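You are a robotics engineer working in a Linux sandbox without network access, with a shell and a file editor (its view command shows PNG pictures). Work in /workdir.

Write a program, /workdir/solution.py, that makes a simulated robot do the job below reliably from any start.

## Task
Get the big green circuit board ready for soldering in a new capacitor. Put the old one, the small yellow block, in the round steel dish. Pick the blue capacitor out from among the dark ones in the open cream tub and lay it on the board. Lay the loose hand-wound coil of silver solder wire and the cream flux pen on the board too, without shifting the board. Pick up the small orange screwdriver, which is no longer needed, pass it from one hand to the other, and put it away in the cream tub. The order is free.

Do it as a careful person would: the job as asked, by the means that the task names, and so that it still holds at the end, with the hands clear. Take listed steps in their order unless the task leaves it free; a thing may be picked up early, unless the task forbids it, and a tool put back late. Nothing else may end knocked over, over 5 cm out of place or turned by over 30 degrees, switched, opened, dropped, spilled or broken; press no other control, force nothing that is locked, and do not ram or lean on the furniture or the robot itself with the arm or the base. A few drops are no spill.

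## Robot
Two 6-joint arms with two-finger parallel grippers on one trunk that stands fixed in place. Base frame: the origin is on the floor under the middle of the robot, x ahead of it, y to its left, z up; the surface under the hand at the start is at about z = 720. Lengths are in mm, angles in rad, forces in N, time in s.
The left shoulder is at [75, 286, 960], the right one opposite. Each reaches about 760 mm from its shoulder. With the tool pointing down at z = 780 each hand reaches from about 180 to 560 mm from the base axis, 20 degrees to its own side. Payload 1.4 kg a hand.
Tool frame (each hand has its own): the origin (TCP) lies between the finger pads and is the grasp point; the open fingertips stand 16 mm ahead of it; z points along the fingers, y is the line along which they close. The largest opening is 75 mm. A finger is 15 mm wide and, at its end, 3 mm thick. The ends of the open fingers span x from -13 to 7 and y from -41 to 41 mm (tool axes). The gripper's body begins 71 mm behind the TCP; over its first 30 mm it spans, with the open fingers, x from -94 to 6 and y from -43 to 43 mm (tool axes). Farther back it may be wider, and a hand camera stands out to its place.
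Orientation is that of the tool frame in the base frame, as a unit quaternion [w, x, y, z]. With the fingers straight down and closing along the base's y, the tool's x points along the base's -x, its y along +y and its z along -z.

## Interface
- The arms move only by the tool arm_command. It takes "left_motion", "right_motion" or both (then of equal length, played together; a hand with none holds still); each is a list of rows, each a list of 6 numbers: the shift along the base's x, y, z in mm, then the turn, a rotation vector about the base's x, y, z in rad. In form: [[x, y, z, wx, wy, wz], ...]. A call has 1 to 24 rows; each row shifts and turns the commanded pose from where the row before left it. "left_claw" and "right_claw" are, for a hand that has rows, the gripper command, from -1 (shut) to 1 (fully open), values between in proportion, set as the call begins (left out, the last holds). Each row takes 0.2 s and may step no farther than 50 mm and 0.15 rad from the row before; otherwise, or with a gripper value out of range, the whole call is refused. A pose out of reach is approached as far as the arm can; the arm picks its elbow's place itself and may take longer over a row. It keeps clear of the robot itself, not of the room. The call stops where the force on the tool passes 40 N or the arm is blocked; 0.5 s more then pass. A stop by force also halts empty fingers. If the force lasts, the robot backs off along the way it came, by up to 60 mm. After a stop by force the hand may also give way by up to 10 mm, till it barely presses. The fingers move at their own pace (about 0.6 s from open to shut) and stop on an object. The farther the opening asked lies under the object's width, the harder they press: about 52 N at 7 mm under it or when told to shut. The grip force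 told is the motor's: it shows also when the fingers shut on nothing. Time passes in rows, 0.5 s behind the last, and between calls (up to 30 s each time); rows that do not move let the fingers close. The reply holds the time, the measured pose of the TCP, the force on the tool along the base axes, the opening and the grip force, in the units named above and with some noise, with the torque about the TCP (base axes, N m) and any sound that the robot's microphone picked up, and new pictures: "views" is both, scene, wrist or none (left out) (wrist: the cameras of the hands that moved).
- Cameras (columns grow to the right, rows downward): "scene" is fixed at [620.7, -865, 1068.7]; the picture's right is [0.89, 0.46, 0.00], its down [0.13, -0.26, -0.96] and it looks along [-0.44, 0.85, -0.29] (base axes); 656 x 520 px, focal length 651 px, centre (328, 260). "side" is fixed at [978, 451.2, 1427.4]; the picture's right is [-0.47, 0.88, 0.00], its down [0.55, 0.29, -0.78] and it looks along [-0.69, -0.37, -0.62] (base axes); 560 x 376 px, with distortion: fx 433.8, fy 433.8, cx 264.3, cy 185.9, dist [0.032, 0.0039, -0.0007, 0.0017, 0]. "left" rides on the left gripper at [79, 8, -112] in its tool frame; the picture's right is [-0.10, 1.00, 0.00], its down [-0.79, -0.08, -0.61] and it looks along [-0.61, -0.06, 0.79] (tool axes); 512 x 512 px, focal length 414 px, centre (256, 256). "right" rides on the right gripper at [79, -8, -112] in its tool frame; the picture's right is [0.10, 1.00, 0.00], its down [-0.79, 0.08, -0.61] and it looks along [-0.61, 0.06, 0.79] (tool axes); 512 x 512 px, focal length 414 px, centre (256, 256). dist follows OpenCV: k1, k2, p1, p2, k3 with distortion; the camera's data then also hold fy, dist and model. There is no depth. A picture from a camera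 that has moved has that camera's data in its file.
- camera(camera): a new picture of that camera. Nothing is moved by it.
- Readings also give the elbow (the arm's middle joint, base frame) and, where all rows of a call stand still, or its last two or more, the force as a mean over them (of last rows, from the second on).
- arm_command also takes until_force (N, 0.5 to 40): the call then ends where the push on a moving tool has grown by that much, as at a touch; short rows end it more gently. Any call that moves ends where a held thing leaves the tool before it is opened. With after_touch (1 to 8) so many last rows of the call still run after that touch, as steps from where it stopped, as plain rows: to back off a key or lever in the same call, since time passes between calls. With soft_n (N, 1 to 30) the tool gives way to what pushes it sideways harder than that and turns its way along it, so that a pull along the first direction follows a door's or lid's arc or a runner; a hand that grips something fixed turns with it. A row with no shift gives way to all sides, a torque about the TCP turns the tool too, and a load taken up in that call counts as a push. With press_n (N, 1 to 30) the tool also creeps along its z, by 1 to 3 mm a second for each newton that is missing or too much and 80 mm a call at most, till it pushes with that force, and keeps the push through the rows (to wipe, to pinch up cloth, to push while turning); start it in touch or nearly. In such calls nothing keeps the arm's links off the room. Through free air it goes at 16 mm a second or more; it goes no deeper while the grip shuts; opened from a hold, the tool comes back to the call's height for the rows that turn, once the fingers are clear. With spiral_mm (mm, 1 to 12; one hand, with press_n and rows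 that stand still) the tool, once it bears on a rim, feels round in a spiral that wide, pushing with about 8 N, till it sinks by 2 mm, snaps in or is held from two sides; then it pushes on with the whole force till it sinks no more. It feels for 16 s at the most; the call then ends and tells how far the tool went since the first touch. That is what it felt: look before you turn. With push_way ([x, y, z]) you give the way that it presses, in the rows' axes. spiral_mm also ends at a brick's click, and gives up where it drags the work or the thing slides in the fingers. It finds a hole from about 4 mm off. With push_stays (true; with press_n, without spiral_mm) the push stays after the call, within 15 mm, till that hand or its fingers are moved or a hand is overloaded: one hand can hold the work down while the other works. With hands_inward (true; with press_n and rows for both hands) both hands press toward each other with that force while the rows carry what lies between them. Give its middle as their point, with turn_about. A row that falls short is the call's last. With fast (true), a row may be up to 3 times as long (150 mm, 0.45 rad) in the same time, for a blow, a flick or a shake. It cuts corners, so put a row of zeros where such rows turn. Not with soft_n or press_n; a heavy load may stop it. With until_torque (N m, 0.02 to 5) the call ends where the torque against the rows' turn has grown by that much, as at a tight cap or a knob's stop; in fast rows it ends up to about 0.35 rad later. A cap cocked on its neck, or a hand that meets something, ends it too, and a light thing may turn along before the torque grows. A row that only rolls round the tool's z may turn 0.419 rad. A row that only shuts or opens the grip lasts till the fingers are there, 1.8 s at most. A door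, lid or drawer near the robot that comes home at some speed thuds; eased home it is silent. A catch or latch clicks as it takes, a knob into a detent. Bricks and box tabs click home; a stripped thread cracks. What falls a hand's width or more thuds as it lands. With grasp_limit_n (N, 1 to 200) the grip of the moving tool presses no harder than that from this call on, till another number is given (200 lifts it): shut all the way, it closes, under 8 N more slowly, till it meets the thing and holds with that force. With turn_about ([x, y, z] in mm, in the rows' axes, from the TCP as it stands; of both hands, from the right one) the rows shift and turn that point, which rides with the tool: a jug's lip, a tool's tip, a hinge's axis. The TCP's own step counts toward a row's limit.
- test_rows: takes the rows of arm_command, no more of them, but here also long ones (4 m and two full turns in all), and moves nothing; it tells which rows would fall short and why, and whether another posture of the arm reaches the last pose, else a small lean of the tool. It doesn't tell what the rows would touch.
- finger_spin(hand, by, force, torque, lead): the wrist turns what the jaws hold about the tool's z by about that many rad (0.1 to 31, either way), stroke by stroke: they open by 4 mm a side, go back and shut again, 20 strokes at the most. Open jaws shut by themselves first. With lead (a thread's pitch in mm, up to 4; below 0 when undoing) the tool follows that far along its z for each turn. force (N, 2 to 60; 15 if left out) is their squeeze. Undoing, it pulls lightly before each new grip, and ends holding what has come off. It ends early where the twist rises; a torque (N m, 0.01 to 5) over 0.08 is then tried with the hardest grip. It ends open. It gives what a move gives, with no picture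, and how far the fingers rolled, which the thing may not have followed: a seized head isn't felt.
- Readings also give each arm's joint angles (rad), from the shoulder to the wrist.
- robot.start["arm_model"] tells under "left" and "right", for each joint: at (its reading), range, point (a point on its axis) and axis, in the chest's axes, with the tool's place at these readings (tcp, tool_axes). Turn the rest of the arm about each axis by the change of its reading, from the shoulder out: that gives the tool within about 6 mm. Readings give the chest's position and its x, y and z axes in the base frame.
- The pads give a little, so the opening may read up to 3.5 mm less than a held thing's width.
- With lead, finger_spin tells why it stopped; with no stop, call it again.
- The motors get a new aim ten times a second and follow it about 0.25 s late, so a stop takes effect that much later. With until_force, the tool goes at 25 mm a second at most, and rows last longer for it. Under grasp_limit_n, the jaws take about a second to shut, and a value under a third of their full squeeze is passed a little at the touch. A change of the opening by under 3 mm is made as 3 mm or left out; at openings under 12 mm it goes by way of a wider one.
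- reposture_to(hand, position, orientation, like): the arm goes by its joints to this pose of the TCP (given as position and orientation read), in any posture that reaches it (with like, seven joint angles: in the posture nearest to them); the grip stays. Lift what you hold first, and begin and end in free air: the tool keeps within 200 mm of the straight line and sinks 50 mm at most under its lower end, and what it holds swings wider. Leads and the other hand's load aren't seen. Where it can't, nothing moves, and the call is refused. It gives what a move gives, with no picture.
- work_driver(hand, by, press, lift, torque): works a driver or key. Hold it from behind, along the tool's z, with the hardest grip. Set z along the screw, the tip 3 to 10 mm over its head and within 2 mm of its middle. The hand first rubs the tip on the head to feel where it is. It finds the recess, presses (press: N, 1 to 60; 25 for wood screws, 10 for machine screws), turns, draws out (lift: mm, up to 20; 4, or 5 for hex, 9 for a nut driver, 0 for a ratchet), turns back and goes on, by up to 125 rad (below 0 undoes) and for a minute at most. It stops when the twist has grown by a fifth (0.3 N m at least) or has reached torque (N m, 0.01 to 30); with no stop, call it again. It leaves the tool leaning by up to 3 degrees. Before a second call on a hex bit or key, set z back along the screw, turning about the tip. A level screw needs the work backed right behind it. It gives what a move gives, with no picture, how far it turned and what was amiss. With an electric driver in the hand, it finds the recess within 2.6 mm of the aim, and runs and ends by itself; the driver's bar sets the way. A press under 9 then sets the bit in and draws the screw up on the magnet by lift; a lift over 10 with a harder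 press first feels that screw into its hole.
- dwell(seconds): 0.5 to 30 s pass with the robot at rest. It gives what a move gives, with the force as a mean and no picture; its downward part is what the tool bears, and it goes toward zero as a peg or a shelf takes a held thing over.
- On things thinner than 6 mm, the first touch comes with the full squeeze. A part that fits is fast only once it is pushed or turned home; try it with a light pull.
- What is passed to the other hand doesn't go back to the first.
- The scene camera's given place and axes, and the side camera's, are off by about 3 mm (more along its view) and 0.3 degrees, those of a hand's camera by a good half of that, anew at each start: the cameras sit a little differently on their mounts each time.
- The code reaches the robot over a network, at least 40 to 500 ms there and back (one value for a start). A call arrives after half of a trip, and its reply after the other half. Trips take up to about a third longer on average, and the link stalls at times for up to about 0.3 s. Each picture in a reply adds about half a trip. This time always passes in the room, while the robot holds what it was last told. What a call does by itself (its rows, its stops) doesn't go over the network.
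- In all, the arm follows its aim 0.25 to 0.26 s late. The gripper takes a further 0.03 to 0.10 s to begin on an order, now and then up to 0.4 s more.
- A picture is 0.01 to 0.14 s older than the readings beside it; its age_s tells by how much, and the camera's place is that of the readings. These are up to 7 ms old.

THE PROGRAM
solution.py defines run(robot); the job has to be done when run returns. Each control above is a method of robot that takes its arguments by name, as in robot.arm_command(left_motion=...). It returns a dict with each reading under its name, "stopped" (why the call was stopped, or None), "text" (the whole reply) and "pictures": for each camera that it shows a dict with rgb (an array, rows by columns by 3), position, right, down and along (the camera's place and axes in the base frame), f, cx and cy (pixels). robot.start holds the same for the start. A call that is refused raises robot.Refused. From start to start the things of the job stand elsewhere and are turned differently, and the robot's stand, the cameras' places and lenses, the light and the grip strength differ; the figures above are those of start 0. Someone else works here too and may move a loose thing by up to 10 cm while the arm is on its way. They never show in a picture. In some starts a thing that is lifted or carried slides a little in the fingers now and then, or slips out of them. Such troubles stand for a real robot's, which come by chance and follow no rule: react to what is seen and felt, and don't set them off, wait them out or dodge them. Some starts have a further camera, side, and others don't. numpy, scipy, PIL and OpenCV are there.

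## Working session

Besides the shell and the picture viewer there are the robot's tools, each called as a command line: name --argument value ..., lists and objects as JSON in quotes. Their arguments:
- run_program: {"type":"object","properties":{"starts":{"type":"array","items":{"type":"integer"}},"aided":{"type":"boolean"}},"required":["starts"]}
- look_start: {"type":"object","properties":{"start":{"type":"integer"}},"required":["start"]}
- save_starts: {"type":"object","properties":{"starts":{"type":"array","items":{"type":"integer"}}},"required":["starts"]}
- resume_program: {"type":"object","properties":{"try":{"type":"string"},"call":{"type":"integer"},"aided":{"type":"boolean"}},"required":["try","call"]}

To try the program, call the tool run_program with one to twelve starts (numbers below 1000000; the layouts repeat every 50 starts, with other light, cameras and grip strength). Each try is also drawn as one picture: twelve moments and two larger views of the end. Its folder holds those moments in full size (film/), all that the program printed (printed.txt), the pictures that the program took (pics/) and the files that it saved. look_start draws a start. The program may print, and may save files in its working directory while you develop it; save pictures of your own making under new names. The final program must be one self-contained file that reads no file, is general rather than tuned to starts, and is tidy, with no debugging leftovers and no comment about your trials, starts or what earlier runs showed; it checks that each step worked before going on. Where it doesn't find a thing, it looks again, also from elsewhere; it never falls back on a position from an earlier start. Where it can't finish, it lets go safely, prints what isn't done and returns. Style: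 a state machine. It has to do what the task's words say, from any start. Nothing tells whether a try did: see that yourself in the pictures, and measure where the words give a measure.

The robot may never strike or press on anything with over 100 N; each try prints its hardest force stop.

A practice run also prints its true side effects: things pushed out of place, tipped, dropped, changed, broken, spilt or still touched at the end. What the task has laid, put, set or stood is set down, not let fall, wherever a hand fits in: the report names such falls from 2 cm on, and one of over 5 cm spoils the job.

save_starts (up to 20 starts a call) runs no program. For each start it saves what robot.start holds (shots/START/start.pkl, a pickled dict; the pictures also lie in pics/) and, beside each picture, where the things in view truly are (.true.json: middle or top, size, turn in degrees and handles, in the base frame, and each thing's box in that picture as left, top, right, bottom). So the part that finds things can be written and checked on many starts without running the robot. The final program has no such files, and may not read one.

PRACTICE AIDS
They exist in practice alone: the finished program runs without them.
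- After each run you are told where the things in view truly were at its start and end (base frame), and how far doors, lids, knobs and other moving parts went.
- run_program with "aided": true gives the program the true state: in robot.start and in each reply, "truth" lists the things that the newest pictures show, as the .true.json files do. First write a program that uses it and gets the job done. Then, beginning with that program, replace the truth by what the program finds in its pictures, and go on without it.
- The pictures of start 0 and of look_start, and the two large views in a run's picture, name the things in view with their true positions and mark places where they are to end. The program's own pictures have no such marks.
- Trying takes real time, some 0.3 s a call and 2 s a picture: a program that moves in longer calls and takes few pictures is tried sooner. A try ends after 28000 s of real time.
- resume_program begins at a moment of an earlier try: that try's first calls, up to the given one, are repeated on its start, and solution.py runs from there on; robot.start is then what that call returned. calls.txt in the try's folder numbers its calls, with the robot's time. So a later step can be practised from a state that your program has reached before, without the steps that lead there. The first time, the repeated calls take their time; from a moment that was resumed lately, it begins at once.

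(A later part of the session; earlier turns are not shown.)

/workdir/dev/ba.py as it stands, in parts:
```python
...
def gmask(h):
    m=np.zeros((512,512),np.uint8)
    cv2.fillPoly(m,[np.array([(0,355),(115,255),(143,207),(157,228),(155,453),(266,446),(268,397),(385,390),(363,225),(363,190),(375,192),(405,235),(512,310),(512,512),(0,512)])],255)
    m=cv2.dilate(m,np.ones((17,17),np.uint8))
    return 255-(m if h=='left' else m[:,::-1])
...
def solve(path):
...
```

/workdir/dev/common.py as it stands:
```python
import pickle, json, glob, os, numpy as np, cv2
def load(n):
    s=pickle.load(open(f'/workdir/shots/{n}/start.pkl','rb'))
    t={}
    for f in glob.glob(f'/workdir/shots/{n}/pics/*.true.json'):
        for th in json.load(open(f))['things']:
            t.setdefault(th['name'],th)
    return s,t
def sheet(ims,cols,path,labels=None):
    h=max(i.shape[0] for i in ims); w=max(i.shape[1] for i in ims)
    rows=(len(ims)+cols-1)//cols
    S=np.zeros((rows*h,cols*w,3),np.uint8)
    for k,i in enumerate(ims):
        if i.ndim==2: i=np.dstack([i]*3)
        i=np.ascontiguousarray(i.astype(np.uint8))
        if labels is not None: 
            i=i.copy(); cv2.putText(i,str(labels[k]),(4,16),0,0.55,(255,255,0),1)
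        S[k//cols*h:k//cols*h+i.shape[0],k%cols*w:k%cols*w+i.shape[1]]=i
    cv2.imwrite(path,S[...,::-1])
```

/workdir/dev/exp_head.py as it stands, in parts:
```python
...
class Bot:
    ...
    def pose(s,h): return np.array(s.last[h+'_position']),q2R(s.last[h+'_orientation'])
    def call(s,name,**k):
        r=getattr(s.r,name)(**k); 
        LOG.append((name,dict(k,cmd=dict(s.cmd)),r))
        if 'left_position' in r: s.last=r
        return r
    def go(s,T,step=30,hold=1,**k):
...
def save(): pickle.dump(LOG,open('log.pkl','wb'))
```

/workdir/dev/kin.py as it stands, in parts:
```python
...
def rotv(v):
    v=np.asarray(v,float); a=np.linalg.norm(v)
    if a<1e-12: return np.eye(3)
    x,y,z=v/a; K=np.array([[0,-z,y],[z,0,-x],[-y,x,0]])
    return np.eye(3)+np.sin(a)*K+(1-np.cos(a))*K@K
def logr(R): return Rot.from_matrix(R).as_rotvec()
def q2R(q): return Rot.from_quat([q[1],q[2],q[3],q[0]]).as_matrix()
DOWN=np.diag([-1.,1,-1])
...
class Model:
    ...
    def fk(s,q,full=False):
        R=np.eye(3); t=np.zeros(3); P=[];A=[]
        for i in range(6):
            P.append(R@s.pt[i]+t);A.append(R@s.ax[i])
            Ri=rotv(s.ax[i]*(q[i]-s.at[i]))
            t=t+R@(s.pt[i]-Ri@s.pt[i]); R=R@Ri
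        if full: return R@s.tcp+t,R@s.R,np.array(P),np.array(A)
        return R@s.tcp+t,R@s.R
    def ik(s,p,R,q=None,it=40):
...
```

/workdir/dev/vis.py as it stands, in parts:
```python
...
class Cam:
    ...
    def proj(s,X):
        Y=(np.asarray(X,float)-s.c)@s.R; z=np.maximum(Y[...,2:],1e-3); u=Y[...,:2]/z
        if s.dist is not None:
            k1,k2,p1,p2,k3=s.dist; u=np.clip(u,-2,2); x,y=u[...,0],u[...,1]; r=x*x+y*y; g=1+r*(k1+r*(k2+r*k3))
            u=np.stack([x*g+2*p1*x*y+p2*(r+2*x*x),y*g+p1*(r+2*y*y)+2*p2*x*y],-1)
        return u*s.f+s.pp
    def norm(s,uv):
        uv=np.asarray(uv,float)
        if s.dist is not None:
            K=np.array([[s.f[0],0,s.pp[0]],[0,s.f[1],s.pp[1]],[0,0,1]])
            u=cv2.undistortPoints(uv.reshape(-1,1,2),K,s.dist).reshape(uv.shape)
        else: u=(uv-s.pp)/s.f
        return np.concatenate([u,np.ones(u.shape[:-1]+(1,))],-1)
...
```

```bash
cd /workdir/dev; cat > fit.py <<'E'
from common import *; from vis import *
np.set_printoptions(precision=2,suppress=True,linewidth=190)
def blocks(M,q,qprev):
    p,R,P,A=M.fk(q,True)
    Jv=np.cross(A,p-P).T*np.pi/180; Jw=A.T
    B={}
    B['joint']=np.vstack([Jv,Jw]); B['jrot']=np.vstack([0*Jv,Jw])[:,[0,3,4,5]]
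    B['bt']=np.vstack([np.eye(3),np.zeros((3,3))]); B['tt']=np.vstack([R,np.zeros((3,3))])
    B['br']=np.vstack([np.cross(np.eye(3),p-[400,0,730]).T*np.pi/180,np.eye(3)])[:,:2]; B['tr']=np.vstack([np.zeros((3,3)),R])[:,:2]
    com=[(1.3,(P[1]+P[2])/2,1),(1.0,(P[2]+P[3])/2,2),(0.45,P[4],3),(0.4,P[5],4),(0.6,p+R@[-44,0,-100],5)]
    tau=np.array([sum(A[j]@np.cross(c-P[j],[0,0,-9.81*m])/1000 for m,c,l in com if l>=j) for j in range(6)])
    B['grav']=(B['joint']*tau)[:,1:5]
    B['gsign']=(B['joint']*np.tanh(tau/0.1))[:,3:6]
    B['back']=B['joint']*np.sign(q-qprev)
    B['gain']=B['joint']*(q-[0,.3,1.6,.8,1.57,0])
    return B
for f,n in (('003_start0',0),('004_start3',3),('004_start6',6)):
    o,X=pickle.load(open(f'ba_{f}.pkl','rb')); s,_=load(n)
    for h in ('left','right'):
        M=Model(s,h); rows=[]; qp=None
        for r in o:
            if r[0]!=h: continue
            q=r[3]
            if r[2]>60 and r[1]>0:
                p,R=M.fk(q); p2,R2=M.fk(q+r[4]); rows.append((blocks(M,q,qp),np.r_[p2-p,np.degrees(logr(R2@R.T))]))
            qp=q
        print(f,h,len(rows))
        if len(rows)<15: continue
        for names in (['joint','bt'],['jrot','bt','tt'],['joint','bt','tt'],['joint','bt','tt','br','tr'],['joint','jrot','bt','tt','br','tr'],['joint','bt','tt','br','tr','grav'],['joint','bt','tt','br','tr','grav','gsign'],['joint','bt','tt','br','tr','grav','back'],['joint','bt','tt','br','tr','grav','gain'],['joint','bt','tt','br','tr','grav','jrot']):
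            w=np.array([1,1,1,4,4,4.])
            A=np.vstack([np.hstack([B[k] for k in names])*w[:,None] for B,y in rows]); y=np.concatenate([y*w for B,y in rows])
            x=np.linalg.solve(A.T@A+1e-3*np.eye(A.shape[1]),A.T@y); e=((y-A@x).reshape(-1,6)/w).std(0)
            print('  ',' '.join(names).ljust(34),e, x if len(names)<=3 else '')
E
python3 fit.py
```

```text
003_start0 left 12
003_start0 right 10
004_start3 left 24
   joint bt                           [1.31 0.97 0.71 0.17 0.33 0.15] [  0.09  -0.4    0.37  -3.57  -0.24   1.56 -11.27   1.47   0.45]
   jrot bt tt                         [1.   2.32 2.78 0.16 0.32 0.15] [ 0.54 -3.66 -0.21  1.97  1.3  -0.98 -5.69 -1.01 -1.58 -6.5 ]
   joint bt tt                        [0.81 0.92 0.7  0.17 0.32 0.15] [  0.18  -0.37   0.56  -3.78  -0.23   1.62 -11.09   2.56  -1.08  -0.36  -1.06  -2.57]
   joint bt tt br tr                  [0.72 0.9  0.52 0.11 0.29 0.16] 
   joint jrot bt tt br tr             [0.65 0.76 0.52 0.11 0.29 0.16] 
   joint bt tt br tr grav             [0.76 0.76 0.36 0.09 0.22 0.16] 
   joint bt tt br tr grav gsign       [0.79 0.75 0.36 0.09 0.19 0.16] 
   joint bt tt br tr grav back        [0.67 0.51 0.34 0.07 0.22 0.1 ] 
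   joint bt tt br tr grav gain        [0.68 0.62 0.38 0.09 0.21 0.14] 
   joint bt tt br tr grav jrot        [0.74 0.72 0.36 0.08 0.22 0.16] 
004_start3 right 24
   joint bt                           [0.81 1.2  0.62 0.16 0.08 0.16] [ 0.73  0.02 -0.31 -2.28  2.77 -4.14 -9.56  7.12 -3.65]
   jrot bt tt                         [1.18 1.61 2.09 0.16 0.08 0.16] [ 0.77 -2.59  2.79 -4.08 -2.32  6.77  3.32 -2.6  -5.17  3.58]
   joint bt tt                        [0.55 0.92 0.56 0.16 0.08 0.16] [ 0.79 -0.25 -0.13 -2.19  2.79 -4.07 -9.98  7.19 -3.36 -1.28 -0.82  1.44]
   joint bt tt br tr                  [0.53 0.86 0.5  0.11 0.09 0.17] 
   joint jrot bt tt br tr             [0.44 0.71 0.56 0.11 0.1  0.17] 
   joint bt tt br tr grav             [0.53 0.74 0.47 0.09 0.08 0.17] 
   joint bt tt br tr grav gsign       [0.52 0.75 0.47 0.08 0.08 0.17] 
   joint bt tt br tr grav back        [0.43 0.55 0.4  0.08 0.07 0.07] 
   joint bt tt br tr grav gain        [0.31 0.66 0.38 0.08 0.07 0.13] 
   joint bt tt br tr grav jrot        [0.46 0.68 0.51 0.09 0.07 0.17] 
004_start6 left 24
   joint bt                           [2.   1.52 0.78 0.12 0.17 0.15] [ 0.12 -0.67  0.57 -0.98  0.51 -0.27 -3.43  0.73 -1.09]
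   jrot bt tt                         [0.47 0.57 0.93 0.13 0.17 0.15] [ 0.2  -1.1   0.52 -0.27 -0.39  2.8  -3.    1.45 -2.3  -3.12]
   joint bt tt                        [0.61 0.66 0.42 0.12 0.17 0.15] [ 0.15 -0.44  0.89 -1.53  0.52 -0.32 -2.64  2.74 -0.11  1.53 -2.89 -1.86]
   joint bt tt br tr                  [0.59 0.64 0.32 0.12 0.15 0.13] 
   joint jrot bt tt br tr             [0.49 0.57 0.36 0.11 0.15 0.13] 
   joint bt tt br tr grav             [0.5  0.56 0.24 0.08 0.07 0.13] 
   joint bt tt br tr grav gsign       [0.36 0.56 0.25 0.08 0.06 0.13] 
   joint bt tt br tr grav back        [0.44 0.26 0.23 0.08 0.07 0.06] 
   joint bt tt br tr grav gain        [0.4  0.53 0.2  0.08 0.08 0.1 ] 
   joint bt tt br tr grav jrot        [0.45 0.54 0.28 0.08 0.08 0.13] 
004_start6 right 24
   joint bt                           [0.46 1.13 0.69 0.36 0.15 0.17] [ 0.6  -0.28  0.34  1.41  1.88  1.24  6.82  3.83 -3.93]
   jrot bt tt                         [1.24 1.87 1.84 0.35 0.16 0.17] [ 0.83  1.45  1.97  1.45  2.3   2.91 -8.23  1.3  -0.19 -3.21]
   joint bt tt                        [0.44 1.13 0.62 0.36 0.15 0.17] [ 0.63 -0.28  0.2   1.55  1.89  1.28  7.    3.87 -5.37 -0.1  -0.35 -0.96]
   joint bt tt br tr                  [0.42 1.08 0.73 0.13 0.14 0.17] 
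   joint jrot bt tt br tr             [0.41 1.07 0.71 0.13 0.13 0.17] 
   joint bt tt br tr grav             [0.43 1.07 0.72 0.11 0.13 0.17] 
   joint bt tt br tr grav gsign       [0.43 1.08 0.72 0.11 0.12 0.17] 
   joint bt tt br tr grav back        [0.51 0.65 0.7  0.12 0.13 0.08] 
   joint bt tt br tr grav gain        [0.42 1.08 0.71 0.1  0.12 0.16] 
   joint bt tt br tr grav jrot        [0.43 1.07 0.69 0.11 0.12 0.17] 
```

```bash
cd /workdir/dev; cat > exp3.py <<'E'
def run(robot):
    b=Bot(robot)
    try:
        c=robot.start['pictures']['scene']['position']
        p=np.array([440,-560,930.]); v=c-(p+[0,0,50]); v/=np.linalg.norm(v)
        z=np.array([0,0,-1.]); z-=v*(v@z); z/=np.linalg.norm(z)
        R=np.array([-v,np.cross(z,-v),z]).T
        b.go({'right':(p,R)},views='scene')
        b.go({'right':(p,R)},views='both',right_claw=-1,hold=4)
        b.go({'right':(p,R@rotv([0,0,np.pi/2]))},views='both',right_claw=0)
        b.go({'right':(p,R@rotv([0,0,-np.pi/2+.1]))},views='scene')
        b.go({'right':(np.array([350,-300,930.]),DOWN),'left':(np.array([350,250,930.]),DOWN)})
        for a in (55,):
            RR=rotv([np.radians(a),0,0])@DOWN; RL=rotv([-np.radians(a),0,0])@DOWN
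            H=np.array([400,-50,900.])
            b.go({'right':(H,RR),'left':(H+[-40,0,0]-RL[:,2]*120,RL)},right_claw=-0.7,left_claw=0.2,views='wrist')
            for d in (60,30,0):
                r=b.go({'left':(H+[-40,0,0]-RL[:,2]*d,RL),'right':(H,RR)},views='both')
            print(r['text'])
            print(b.call('test_rows',left_motion=[[5,0,0,0,0,0]]*8)['text'])
    finally: save()
E
cat kin.py exp_head.py exp3.py > ../solution.py
```

```text
(no output)
```

run_program --starts '[0]'

```text
start 0: the program ran to its end; ended at 23 s after 10 calls; force stops 0; side effects: none; picture: runs/005_start0/film.png
truly, at the start (base frame, mm): yellow film capacitor middle [381.0, -271.0, 727.0], turned -3.0 degrees; steel dish middle [497.0, -177.0, 745.0], turned 11.0 degrees; blue film capacitor middle [305.0, -71.0, 752.0], turned -138.0 degrees; green circuit board middle [289.0, 226.0, 731.0], turned 172.0 degrees; hand coil of solder middle [489.0, 421.0, 728.0], turned 95.0 degrees; flux pen middle [205.0, -319.0, 728.0], turned 99.0 degrees; orange screwdriver middle [342.0, -389.0, 726.0], turned 18.0 degrees; open parts tub middle [275.0, -102.0, 755.0], turned -178.0 degrees; brown four microfarad capacitor middle [313.0, -151.0, 755.0], turned -106.0 degrees; black one microfarad capacitor middle [263.0, -152.0, 752.0], turned -96.0 degrees; brown five microfarad capacitor middle [304.0, -149.0, 734.0], turned -98.0 degrees; black two microfarad capacitor middle [259.0, -155.0, 733.0], turned -93.0 degrees; black point-three microfarad capacitor middle [306.0, -102.0, 732.0], turned -176.0 degrees; black eight microfarad capacitor middle [299.0, -61.0, 733.0], turned -178.0 degrees; black wire offcut middle [473.0, -214.0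, 726.0]; black one-point-five microfarad capacitor middle [236.0, -84.0, 730.0], turned -88.0 degrees
truly, at the end (base frame, mm): yellow film capacitor middle [381.0, -271.0, 727.0], turned -3.0 degrees; steel dish middle [497.0, -177.0, 745.0], turned 11.0 degrees; blue film capacitor middle [305.0, -71.0, 752.0], turned -138.0 degrees; green circuit board middle [289.0, 226.0, 731.0], turned 172.0 degrees; hand coil of solder middle [489.0, 421.0, 728.0], turned 95.0 degrees; flux pen middle [205.0, -319.0, 728.0], turned 99.0 degrees; orange screwdriver middle [342.0, -389.0, 726.0], turned 18.0 degrees; open parts tub middle [275.0, -102.0, 755.0], turned -178.0 degrees; black eight microfarad capacitor middle [299.0, -61.0, 733.0], turned -178.0 degrees; black point-three microfarad capacitor middle [306.0, -102.0, 732.0], turned -176.0 degrees; brown four microfarad capacitor middle [313.0, -151.0, 755.0], turned -106.0 degrees; brown five microfarad capacitor middle [304.0, -149.0, 734.0], turned -98.0 degrees; red test probe middle [480.0, 24.0, 731.0], turned -74.0 degrees; black one microfarad capacitor middle [263.0, -152.0, 752.0], turned -96.0 degrees; black one-point-five microfarad capacitor middle [236.0, -84.0, 730.0], turned -88.0 degrees; black two microfarad capacitor middle [259.0, -155.0, 733.0], turned -93.0 degrees
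truly, parts that move: long-nose pliers handle turns from 0 (shut) to 32 (open) degrees: -0 at the start, -0 to -0 on the way, -0 at the end
right t 3.2 cmd [ 440. -560.  930.] err [-1.2  2.5  4. ] [ 0.1 -0.4  0.3] F [-6.4, 4.1, -2.1] w 74.9 None
right t 5.2 cmd [ 440. -560.  930.] err [-0.9  2.1  3.5] [-0.1 -0.3  0.5] F [-4.1, 2.9, -2.1] w 0.0 None
right t 8.4 cmd [ 440. -560.  930.] err [-0.8  1.1 -3.5] [0.3 0.5 0.2] F [3.8, -1.9, 0.7] w 38.0 None
right t 13.7 cmd [ 440. -560.  930.] err [-1.1  0.1 -5.4] [ 0.8  0.3 -0.9] F [-2.9, 1.1, -2.9] w 38.0 None
right t 16.5 cmd [ 350. -300.  930.] err [ 4.1 -1.8 -0.8] [ 0.  -0.2 -0.1] F [3.7, -0.9, 1.0] w 38.0 None
left t 16.5 cmd [350. 250. 930.] err [-3.4  0.7  1.5] [0.2 0.3 0.1] F [-4.5, 1.5, -1.5] w 74.9 None
right t 19.0 cmd [400. -50. 900.] err [ 2.2 -2.   3.5] [-0.4 -1.  -0.3] F [0.6, 0.2, 0.8] w 11.0 None
left t 19.0 cmd [360.  48. 969.] err [0.8 2.4 0.1] [ 0.7 -0.5  0.3] F [1.0, 0.7, 0.9] w 44.8 None
left t 20.3 cmd [360.  -1. 934.] err [0.7 0.2 6.1] [-0.5 -0.8 -0.3] F [0.1, 0.6, 1.4] w 44.8 None
right t 20.3 cmd [400. -50. 900.] err [ 2.1 -2.   3.5] [-0.4 -1.  -0.3] F [0.3, -1.2, 1.4] w 11.0 None
left t 21.4 cmd [360. -25. 917.] err [-0.1  1.7  4.8] [-0.3 -0.3 -0.4] F [-4.0, 2.2, 1.2] w 44.8 None
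right t 21.4 cmd [400. -50. 900.] err [ 2.1 -2.   3.4] [-0.4 -1.  -0.3] F [0.5, -1.1, 2.4] w 11.0 None
left t 22.5 cmd [360. -50. 900.] err [-1.9  4.   2.2] [-0.   0.5 -0.4] F [-4.0, 5.3, -0.1] w 44.8 None
right t 22.5 cmd [400. -50. 900.] err [ 2.4 -2.9  2.6] [-0.7 -1.  -0.4] F [1.4, -1.4, 1.7] w 11.0 None
time_s: 22.5
left_position: [358.1, -46.0, 902.2]
left_orientation: [-0.005, 0.001, 0.887, -0.462]
left_wrist_force: [-4.0, 5.3, -0.1]
left_wrist_torque: [-0.1, -0.08, -0.01]
left_gripper_width: 44.8
left_finger_force: 0.1
left_joint angles: [0.548, 0.497, 0.0, 1.878, 0.134, 0.791, 0.813]
left_elbow: [184.9, 224.0, 1192.0]
right_position: [402.4, -52.9, 902.6]
right_orientation: [0.009, -0.001, 0.89, 0.456]
right_wrist_force: [1.4, -1.4, 1.7]
right_wrist_torque: [0.03, 0.08, 0.06]
right_gripper_width: 11.0
right_finger_force: 0.1
right_joint angles: [0.284, 0.515, 0.0, 1.796, 0.436, 0.684, 0.469]
right_elbow: [204.1, -258.1, 1189.9]
left joints allow a turn about the tool's z of: [2.967, -1.222]
right joints allow a turn about the tool's z of: [1.571, -2.618]
chest position: [-0.0, -0.1, 959.9]
chest axes: [[1.0, 0.0, 0.0], [0.0, 1.0, 0.0], [0.0, 0.0, 1.0]]
every row is in reach
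```

```bash
cd /workdir/dev; grep cmd ../runs/005_start0/printed.txt; python3 -c "
from common import *; from vis import *
L=pickle.load(open('../runs/005_start0/log.pkl','rb'))
ims=[]
for k,ax in ((1,1),(2,1),(3,0),(4,0)):
    r=L[k][2]; cam=Cam(r['pictures']['scene']); p=np.array(r['right_position']); R=q2R(r['right_orientation'])
    az=np.arctan2(p[1]+300,p[0]-60); R=rotv(rotv([0,0,az])@np.radians([-.4,-4,.3]))@R; p=p+[-4,-8,5]
    U,Z=np.meshgrid(np.arange(-140,140,0.4),np.arange(-160,40,0.4))
    X=p+U[...,None]*R[:,ax]+Z[...,None]*R[:,2]; uv=cam.proj(X).astype(np.float32)
    o=cv2.remap(cam.rgb,uv[...,0],uv[...,1],cv2.INTER_CUBIC); o=(255*(o/255.)**0.6).astype(np.uint8)
    for u in range(-140,140,20):
        for z in range(-160,40,20): cv2.circle(o,(int((u+140)/.4),int((z+160)/.4)),1,(255,255,0),-1)
        cv2.putText(o,str(u),(int((u+140)/.4)-10,495),0,.4,(255,0,0))
    for z in range(-160,40,20): cv2.putText(o,str(z),(0,int((z+160)/.4)+4),0,.4,(255,0,0))
    ims.append(o)
sheet(ims,2,'a.png')
sheet([L[k][2]['pictures'][c]['rgb'] for k in (7,9) for c in ('left','right','scene')],3,'b.png')
"
```

```text
right t 3.2 cmd [ 440. -560.  930.] err [-1.2  2.5  4. ] [ 0.1 -0.4  0.3] F [-6.4, 4.1, -2.1] w 74.9 None
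right t 5.2 cmd [ 440. -560.  930.] err [-0.9  2.1  3.5] [-0.1 -0.3  0.5] F [-4.1, 2.9, -2.1] w 0.0 None
right t 8.4 cmd [ 440. -560.  930.] err [-0.8  1.1 -3.5] [0.3 0.5 0.2] F [3.8, -1.9, 0.7] w 38.0 None
right t 13.7 cmd [ 440. -560.  930.] err [-1.1  0.1 -5.4] [ 0.8  0.3 -0.9] F [-2.9, 1.1, -2.9] w 38.0 None
right t 16.5 cmd [ 350. -300.  930.] err [ 4.1 -1.8 -0.8] [ 0.  -0.2 -0.1] F [3.7, -0.9, 1.0] w 38.0 None
left t 16.5 cmd [350. 250. 930.] err [-3.4  0.7  1.5] [0.2 0.3 0.1] F [-4.5, 1.5, -1.5] w 74.9 None
right t 19.0 cmd [400. -50. 900.] err [ 2.2 -2.   3.5] [-0.4 -1.  -0.3] F [0.6, 0.2, 0.8] w 11.0 None
left t 19.0 cmd [360.  48. 969.] err [0.8 2.4 0.1] [ 0.7 -0.5  0.3] F [1.0, 0.7, 0.9] w 44.8 None
left t 20.3 cmd [360.  -1. 934.] err [0.7 0.2 6.1] [-0.5 -0.8 -0.3] F [0.1, 0.6, 1.4] w 44.8 None
right t 20.3 cmd [400. -50. 900.] err [ 2.1 -2.   3.5] [-0.4 -1.  -0.3] F [0.3, -1.2, 1.4] w 11.0 None
left t 21.4 cmd [360. -25. 917.] err [-0.1  1.7  4.8] [-0.3 -0.3 -0.4] F [-4.0, 2.2, 1.2] w 44.8 None
right t 21.4 cmd [400. -50. 900.] err [ 2.1 -2.   3.4] [-0.4 -1.  -0.3] F [0.5, -1.1, 2.4] w 11.0 None
left t 22.5 cmd [360. -50. 900.] err [-1.9  4.   2.2] [-0.   0.5 -0.4] F [-4.0, 5.3, -0.1] w 44.8 None
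right t 22.5 cmd [400. -50. 900.] err [ 2.4 -2.9  2.6] [-0.7 -1.  -0.4] F [1.4, -1.4, 1.7] w 11.0 None
```

View /workdir/dev/a.png

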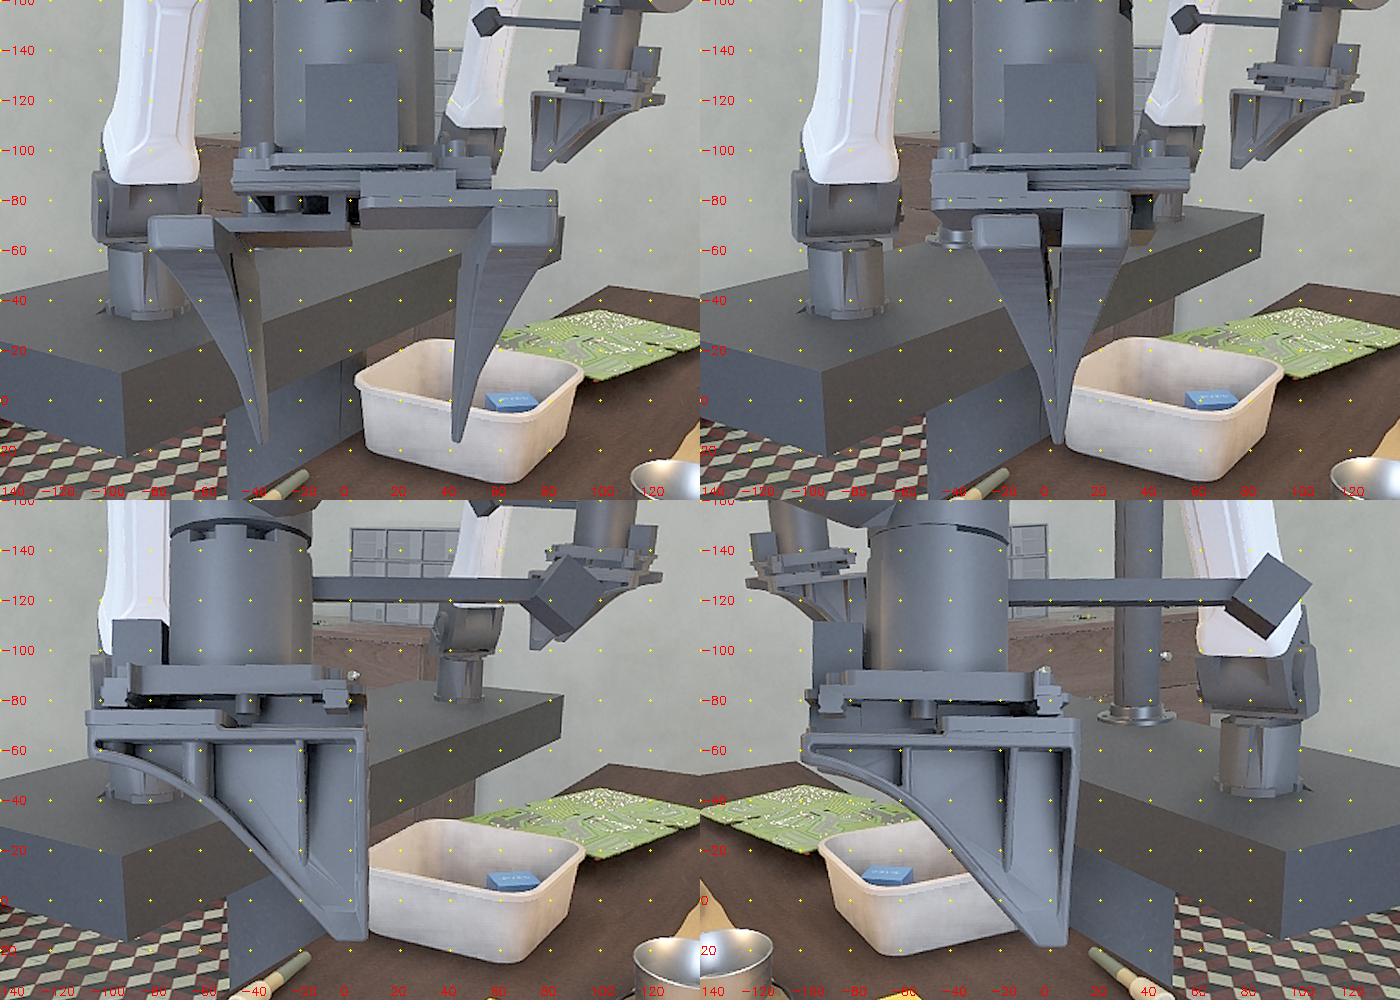

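View /workdir/dev/b.png

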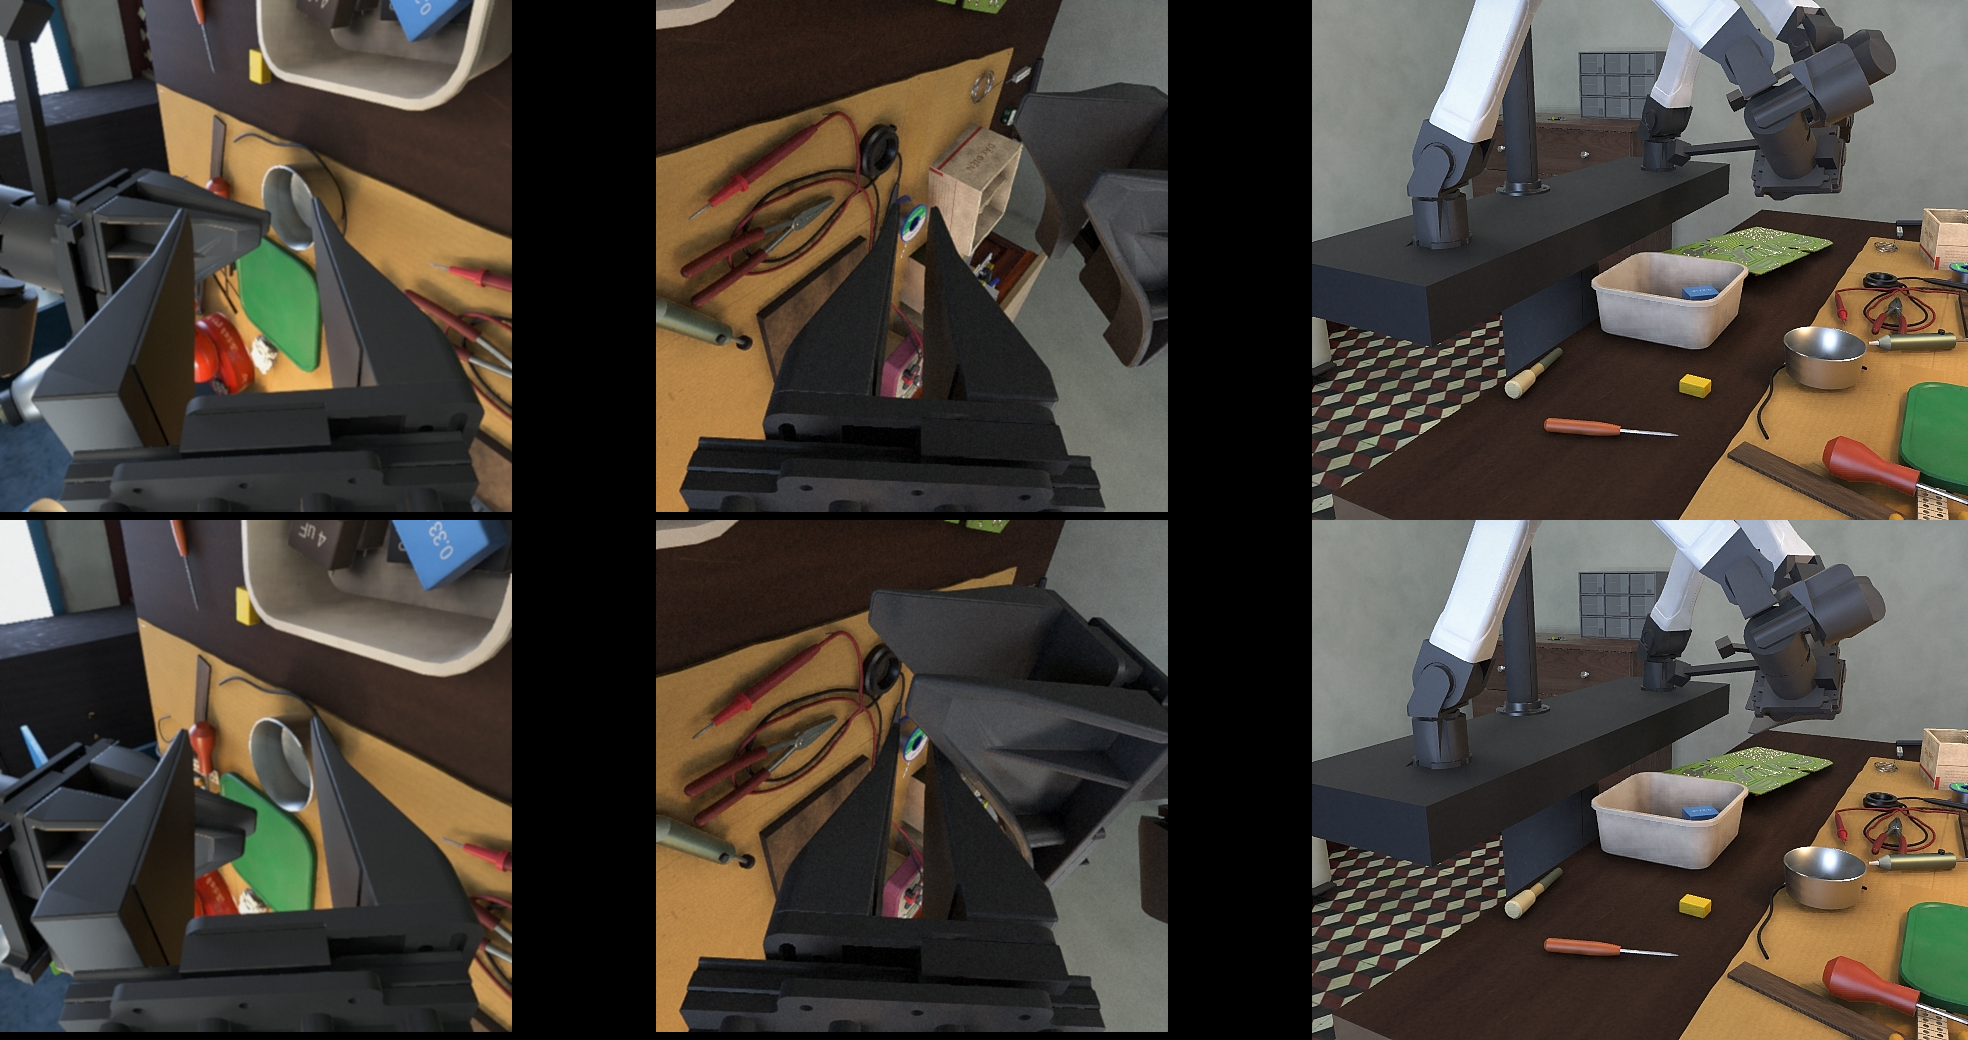

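```bash
cd /workdir/dev; cat > meas.py <<'E'
from ba import *
ims=[]
for f,n in (('003_start0',0),('004_start3',3),('004_start6',6)):
    o,X=pickle.load(open(f'ba_{f}.pkl','rb')); s,t=load(n); L=pickle.load(open(f'../runs/{f}/log.pkl','rb'))
    B=t['green circuit board']; R=rotv([0,0,np.radians(B['yaw'])]); Y=(X-[*B['centre'][:2],0])@R
    Y=Y[(abs(Y[:,0])<80)&(abs(Y[:,1])<165)]; w=np.ones(len(Y)); A=np.c_[Y[:,:2],w]
    for _ in range(30):
        c=np.linalg.lstsq(A*w[:,None],Y[:,2]*w,rcond=None)[0]; w=1/np.sqrt(1+(A@c-Y[:,2])**2)
    print('board plane',c.round(4).tolist(),len(Y))
    cams=[]
    for h,k,cnt,q,dq,C,Rr in o:
        if cnt>30: cam=Cam(L[k][2]['pictures'][h]); cam.c=C; cam.R=Rr; cams.append((cam,gmask(h)))
    for name,dz in (('hand coil of solder',0),('flux pen',0),('orange screwdriver',0),('steel dish',20)):
        T=t[name]; R=rotv([0,0,np.radians(T['yaw'])]); best=None
        U,V=np.meshgrid(np.arange(-80,80,1/3),np.arange(50,-50,-1/3)); P=np.array(T['centre'])+[0,0,dz]+U[...,None]*R[:,0]+V[...,None]*R[:,1]
        for cam,m in cams:
            uv=cam.proj(P).astype(np.float32); vis=cv2.remap(np.ascontiguousarray(m),uv[...,0],uv[...,1],0)[110:190,60:-60].mean()/255
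            sc=np.linalg.norm(cam.c-T['centre'])**2/(cam.c[2]-720)+3000*(1-vis)
            if best is None or sc<best[0]: best=(sc,cv2.remap(cam.rgb,uv[...,0],uv[...,1],cv2.INTER_CUBIC))
        im=best[1]
        for u in range(0,480,30):
            for v in range(0,300,30): im[v:v+2,u:u+2]=(0,255,255) if (u,v)!=(240,150) else (255,0,0)
        ims.append(im)
sheet(ims,4,'a.png')
E
python3 meas.py
```

```text
board plane [0.0321, 0.0766, 744.7509] 699
board plane [0.0368, 0.0767, 743.4431] 1051
board plane [0.0377, 0.0794, 745.1939] 867
```

View /workdir/dev/a.png

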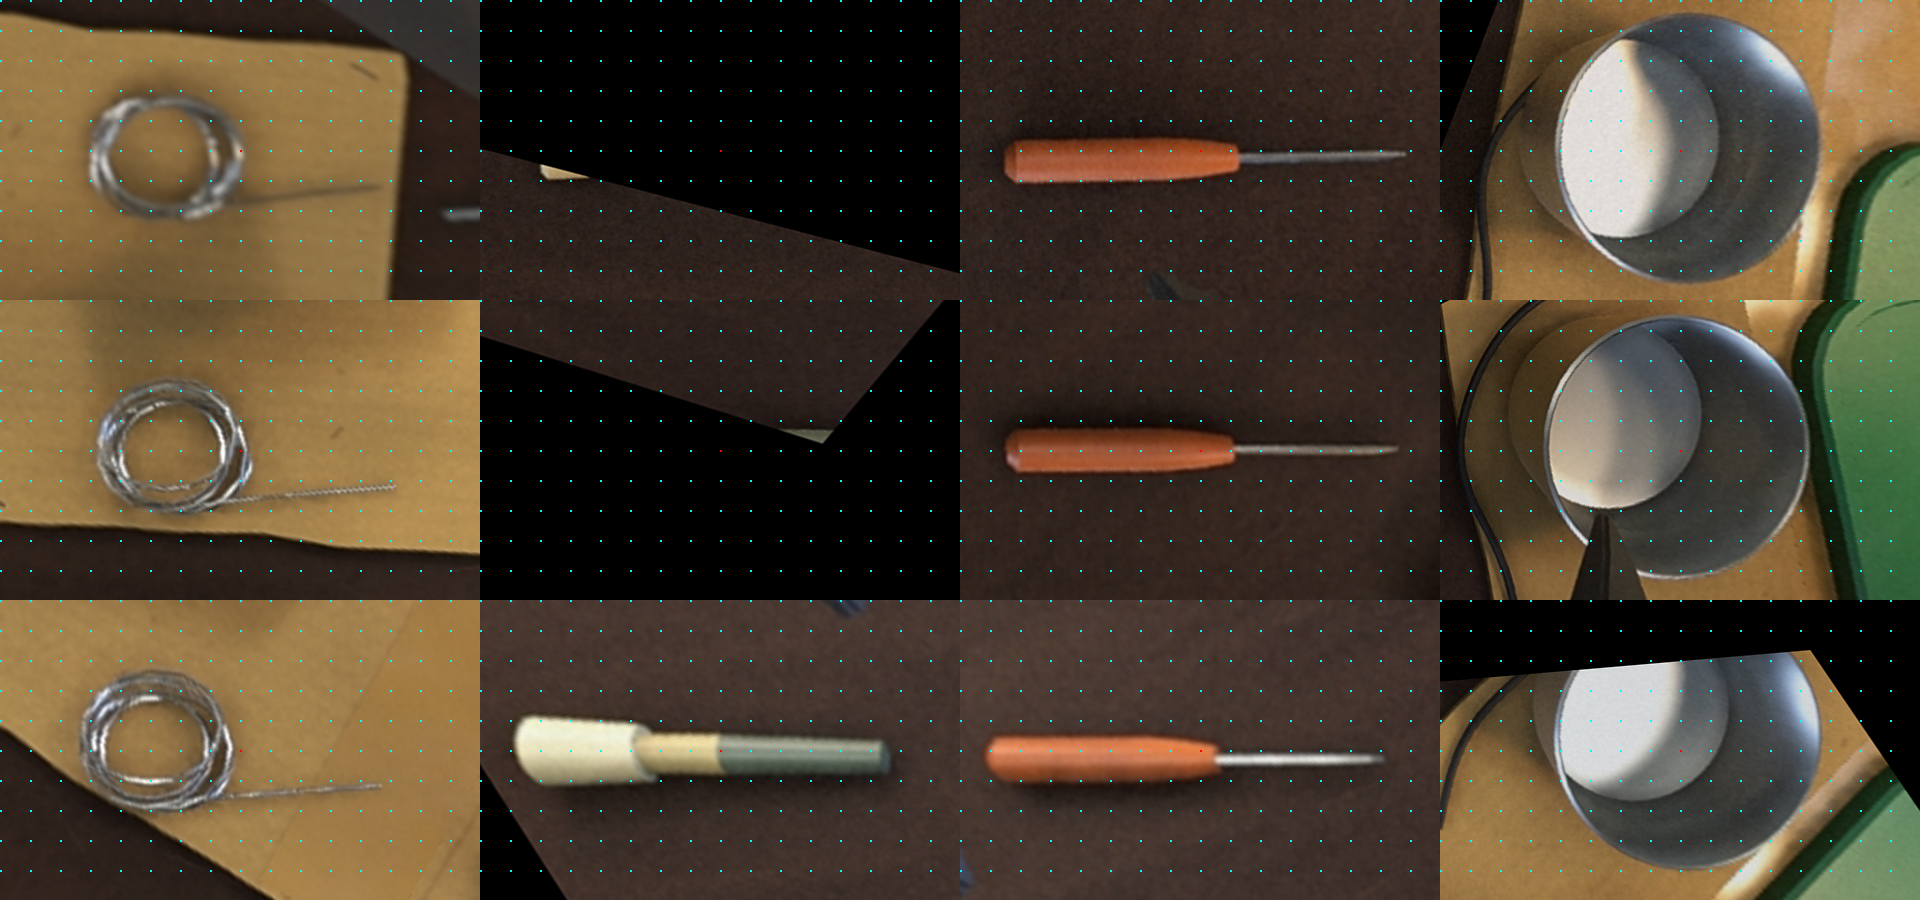

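```bash
cd /workdir/dev; cat > lag.py <<'E'
from common import *; from vis import *
np.set_printoptions(precision=2,suppress=True,linewidth=190)
for f in ('003_start0','004_start3','004_start6'):
    L=pickle.load(open(f'../runs/{f}/log.pkl','rb'))
    for h in ('left','right'):
        M=Model(L[0][2],h); prev=None; E=[];S=[];T=[]
        for n,k,r in L[1:]:
            if n!='arm_command': continue
            q=np.array(r[h+'_joint angles'])[J]; p,R=k['cmd'][h]; qc,_=M.ik(p,R,q)
            row=np.array(k[h+'_motion'][0]); qb,_=M.ik(p-row[:3],rotv(-row[3:])@R,q)
            p0,R0,P,A=M.fk(q,True); tau=np.cross(A,p0-P)@r[h+'_wrist_force']/1000+A@r[h+'_wrist_torque']
            E.append(np.degrees(q-qc)); S.append(np.degrees(qc-qb)); T.append(tau)
            if f=='004_start3' and h=='left' and len(E)<14: print(S[-1].round(1),E[-1],tau)
        E=np.array(E);S=np.array(S);T=np.array(T); sg=np.sign(S)
        fit=np.array([np.polyfit(sg[:,j],E[:,j],1) for j in range(6)])
        k=np.array([np.polyfit(E[:,j],T[:,j],1) for j in range(6)])
        print(f,h,'lag',fit[:,0],'bias',fit[:,1],'res',(E-sg*fit[:,0]-fit[:,1]).std(0),'Nm/deg',k[:,0],(T-E*k[:,0]-k[:,1]).std(0))
E
python3 lag.py
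```

```text
003_start0 left lag [-0.17 -0.61 -0.42 -0.33 -0.01 -0.32] bias [ 0.04  0.22 -0.1   0.   -0.04  0.18] res [0.12 0.27 0.28 0.26 0.24 0.18] Nm/deg [ 0.45 -0.23  1.9  -0.63  0.05 -0.  ] [0.19 0.39 0.73 0.77 0.1  0.06]
003_start0 right lag [-0.2  -0.62 -0.45 -0.26 -0.12 -0.23] bias [-0.03 -0.08  0.21 -0.08 -0.08 -0.06] res [0.08 0.3  0.36 0.24 0.33 0.13] Nm/deg [ 0.15 -0.3   1.45  0.38  0.07 -0.09] [0.18 0.4  0.89 0.94 0.11 0.07]
[-2.4  1.8 -0.6 -1.8  0.2  5.5] [-0.09 -0.71  1.03 -0.34  0.09 -0.31] [ 0.21  0.54  1.4   0.98  0.05 -0.22]
[ 2.  -2.6  1.3  1.4  0.2 -5.9] [-0.46  0.12  0.09 -0.61 -0.48  0.06] [-0.23 -0.16 -0.82 -0.62  0.11 -0.04]
[ -1.5   7.  -10.    4.7  -2.6  -5.3] [ 0.17 -0.18 -0.19  0.17  0.47  0.37] [-0.41 -0.97 -2.16 -1.72 -0.   -0.17]
[ 4.1 -5.9  5.3 -1.4  3.3 -3.4] [-0.6   0.55 -0.4   0.02 -0.66  0.05] [-0.09  0.09 -0.67 -0.75  0.   -0.12]
[-1.7 -0.2  1.3 -0.9 -0.6  6.3] [-0.08 -0.26 -0.57  0.65  0.19 -0.55] [ 0.23 -0.12 -0.32 -0.21 -0.12 -0.01]
[ 1.1  5.5 -8.5  5.8  1.1 -4.9] [-0.   -0.57  0.6   0.01 -0.55  0.68] [-0.01  0.4   1.51  1.2  -0.15  0.1 ]
[-0.8 -0.  -0.6  0.4 -0.2  1.4] [ 0.33  0.57  0.03  0.16  0.18 -0.33] [ 0.25  0.54  0.56  0.14 -0.07 -0.03]
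[ 2.8  0.4  0.8  0.1 -0.8  4.7] [-0.44 -0.61 -0.4   0.23  0.19 -0.73] [-0.06 -0.29 -0.35 -0.07  0.03 -0.04]
[-1.5  1.6 -2.6  0.3 -1.1 -5.2] [ 0.38 -0.32 -0.1   0.41  0.59  0.61] [ 0.14  0.35  1.32  0.98  0.02 -0.07]
[ -4.8  -1.5   1.2  -3.2  -2.6 -10.6] [ 0.15  0.69 -0.67  0.69  0.65  0.38] [ 0.34 -0.39 -1.15 -0.74 -0.04 -0.13]
[ 2.1 -0.2  2.6 -3.3 -0.1  9.7] [-0.73 -0.29 -0.89  0.81 -0.08 -0.83] [-0.33 -0.63 -0.75 -0.27  0.09  0.01]
[ -1.9   0.   -1.    3.1  -0.5 -10.2] [ 0.13  0.08  0.51 -0.07  0.41  0.39] [ 0.51  0.48  0.56  0.11 -0.16  0.03]
[ 4.   4.3 -5.6  3.   3.3 -0.5] [ 0.09 -0.7   0.21  0.36 -0.42  0.22] [ 0.16  0.97  1.86  1.13 -0.26  0.21]
004_start3 left lag [-0.19 -0.36 -0.34 -0.19 -0.34 -0.36] bias [-0.01 -0.   -0.28  0.33 -0.05  0.06] res [0.23 0.31 0.43 0.35 0.21 0.26] Nm/deg [ 0.36 -0.29  1.14 -0.12  0.02 -0.  ] [0.2  0.48 1.02 0.85 0.11 0.11]
004_start3 right lag [-0.26 -0.54 -0.38 -0.44 -0.35 -0.25] bias [-0.03  0.25 -0.47  0.33  0.19 -0.04] res [0.23 0.44 0.62 0.42 0.27 0.25] Nm/deg [ 0.72 -0.2   0.72 -0.29 -0.17  0.2 ] [0.42 0.6  1.23 0.9  0.14 0.1 ]
004_start6 left lag [-0.17 -0.46 -0.44 -0.31 -0.31 -0.32] bias [ 0.19  0.08 -0.22  0.3   0.03  0.14] res [0.13 0.39 0.55 0.34 0.23 0.19] Nm/deg [ 0.47 -0.42  0.96 -0.61  0.    0.07] [0.23 0.37 1.1  0.85 0.09 0.12]
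004_start6 right lag [-0.21 -0.58 -0.34 -0.35 -0.22 -0.29] bias [-0.16  0.39 -0.71  0.27  0.05 -0.13] res [0.24 0.25 0.46 0.4  0.26 0.28] Nm/deg [ 0.9  -0.28  1.41 -0.26 -0.26  0.12] [0.45 0.53 1.21 0.99 0.16 0.12]
```

```bash
cd /workdir/dev; cat > exp4.py <<'E'
def run(robot):
    b=Bot(robot); h='right'
    np.set_printoptions(precision=2,suppress=True,linewidth=190)
    def rows(d,n=1,hold=0,**k):
        d=np.r_[d,0,0,0][:6]
        r=b.call('arm_command',right_motion=[list(d/n)]*n+[[0]*6]*hold,**k)
        p,R=b.cmd[h]; b.cmd[h]=(p+d[:3],rotv(d[3:])@R); p,R=b.pose(h)
        print(r['time_s'],'d',d[:3],'pos',p,'rot',np.degrees(logr(R@DOWN.T)),'p-cmd',p-b.cmd[h][0],'F',r[h+'_wrist_force'],r['stopped'])
    try:
        for T in ([300,-270,800.],[300,-270,760.],[304,-272,762.]):
            T=np.array(T); b.go({h:(T,DOWN)},right_claw=-0.3)
            for i in range(6):
                p,R=b.pose(h); rows(np.r_[T-p,logr(DOWN@R.T)])
        rows([0,0,0],hold=8)
        for i in range(12): rows([0,0,-4])
        rows([0,0,48],4)
        rows([0,0,-48],8,until_force=6)
        rows([0,0,0],hold=2)
        rows([0,0,40],4)
        rows([0,0,0],hold=2)
    finally: save()
E
cat kin.py exp_head.py exp4.py > ../solution.py
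```

```text
(no output)
```

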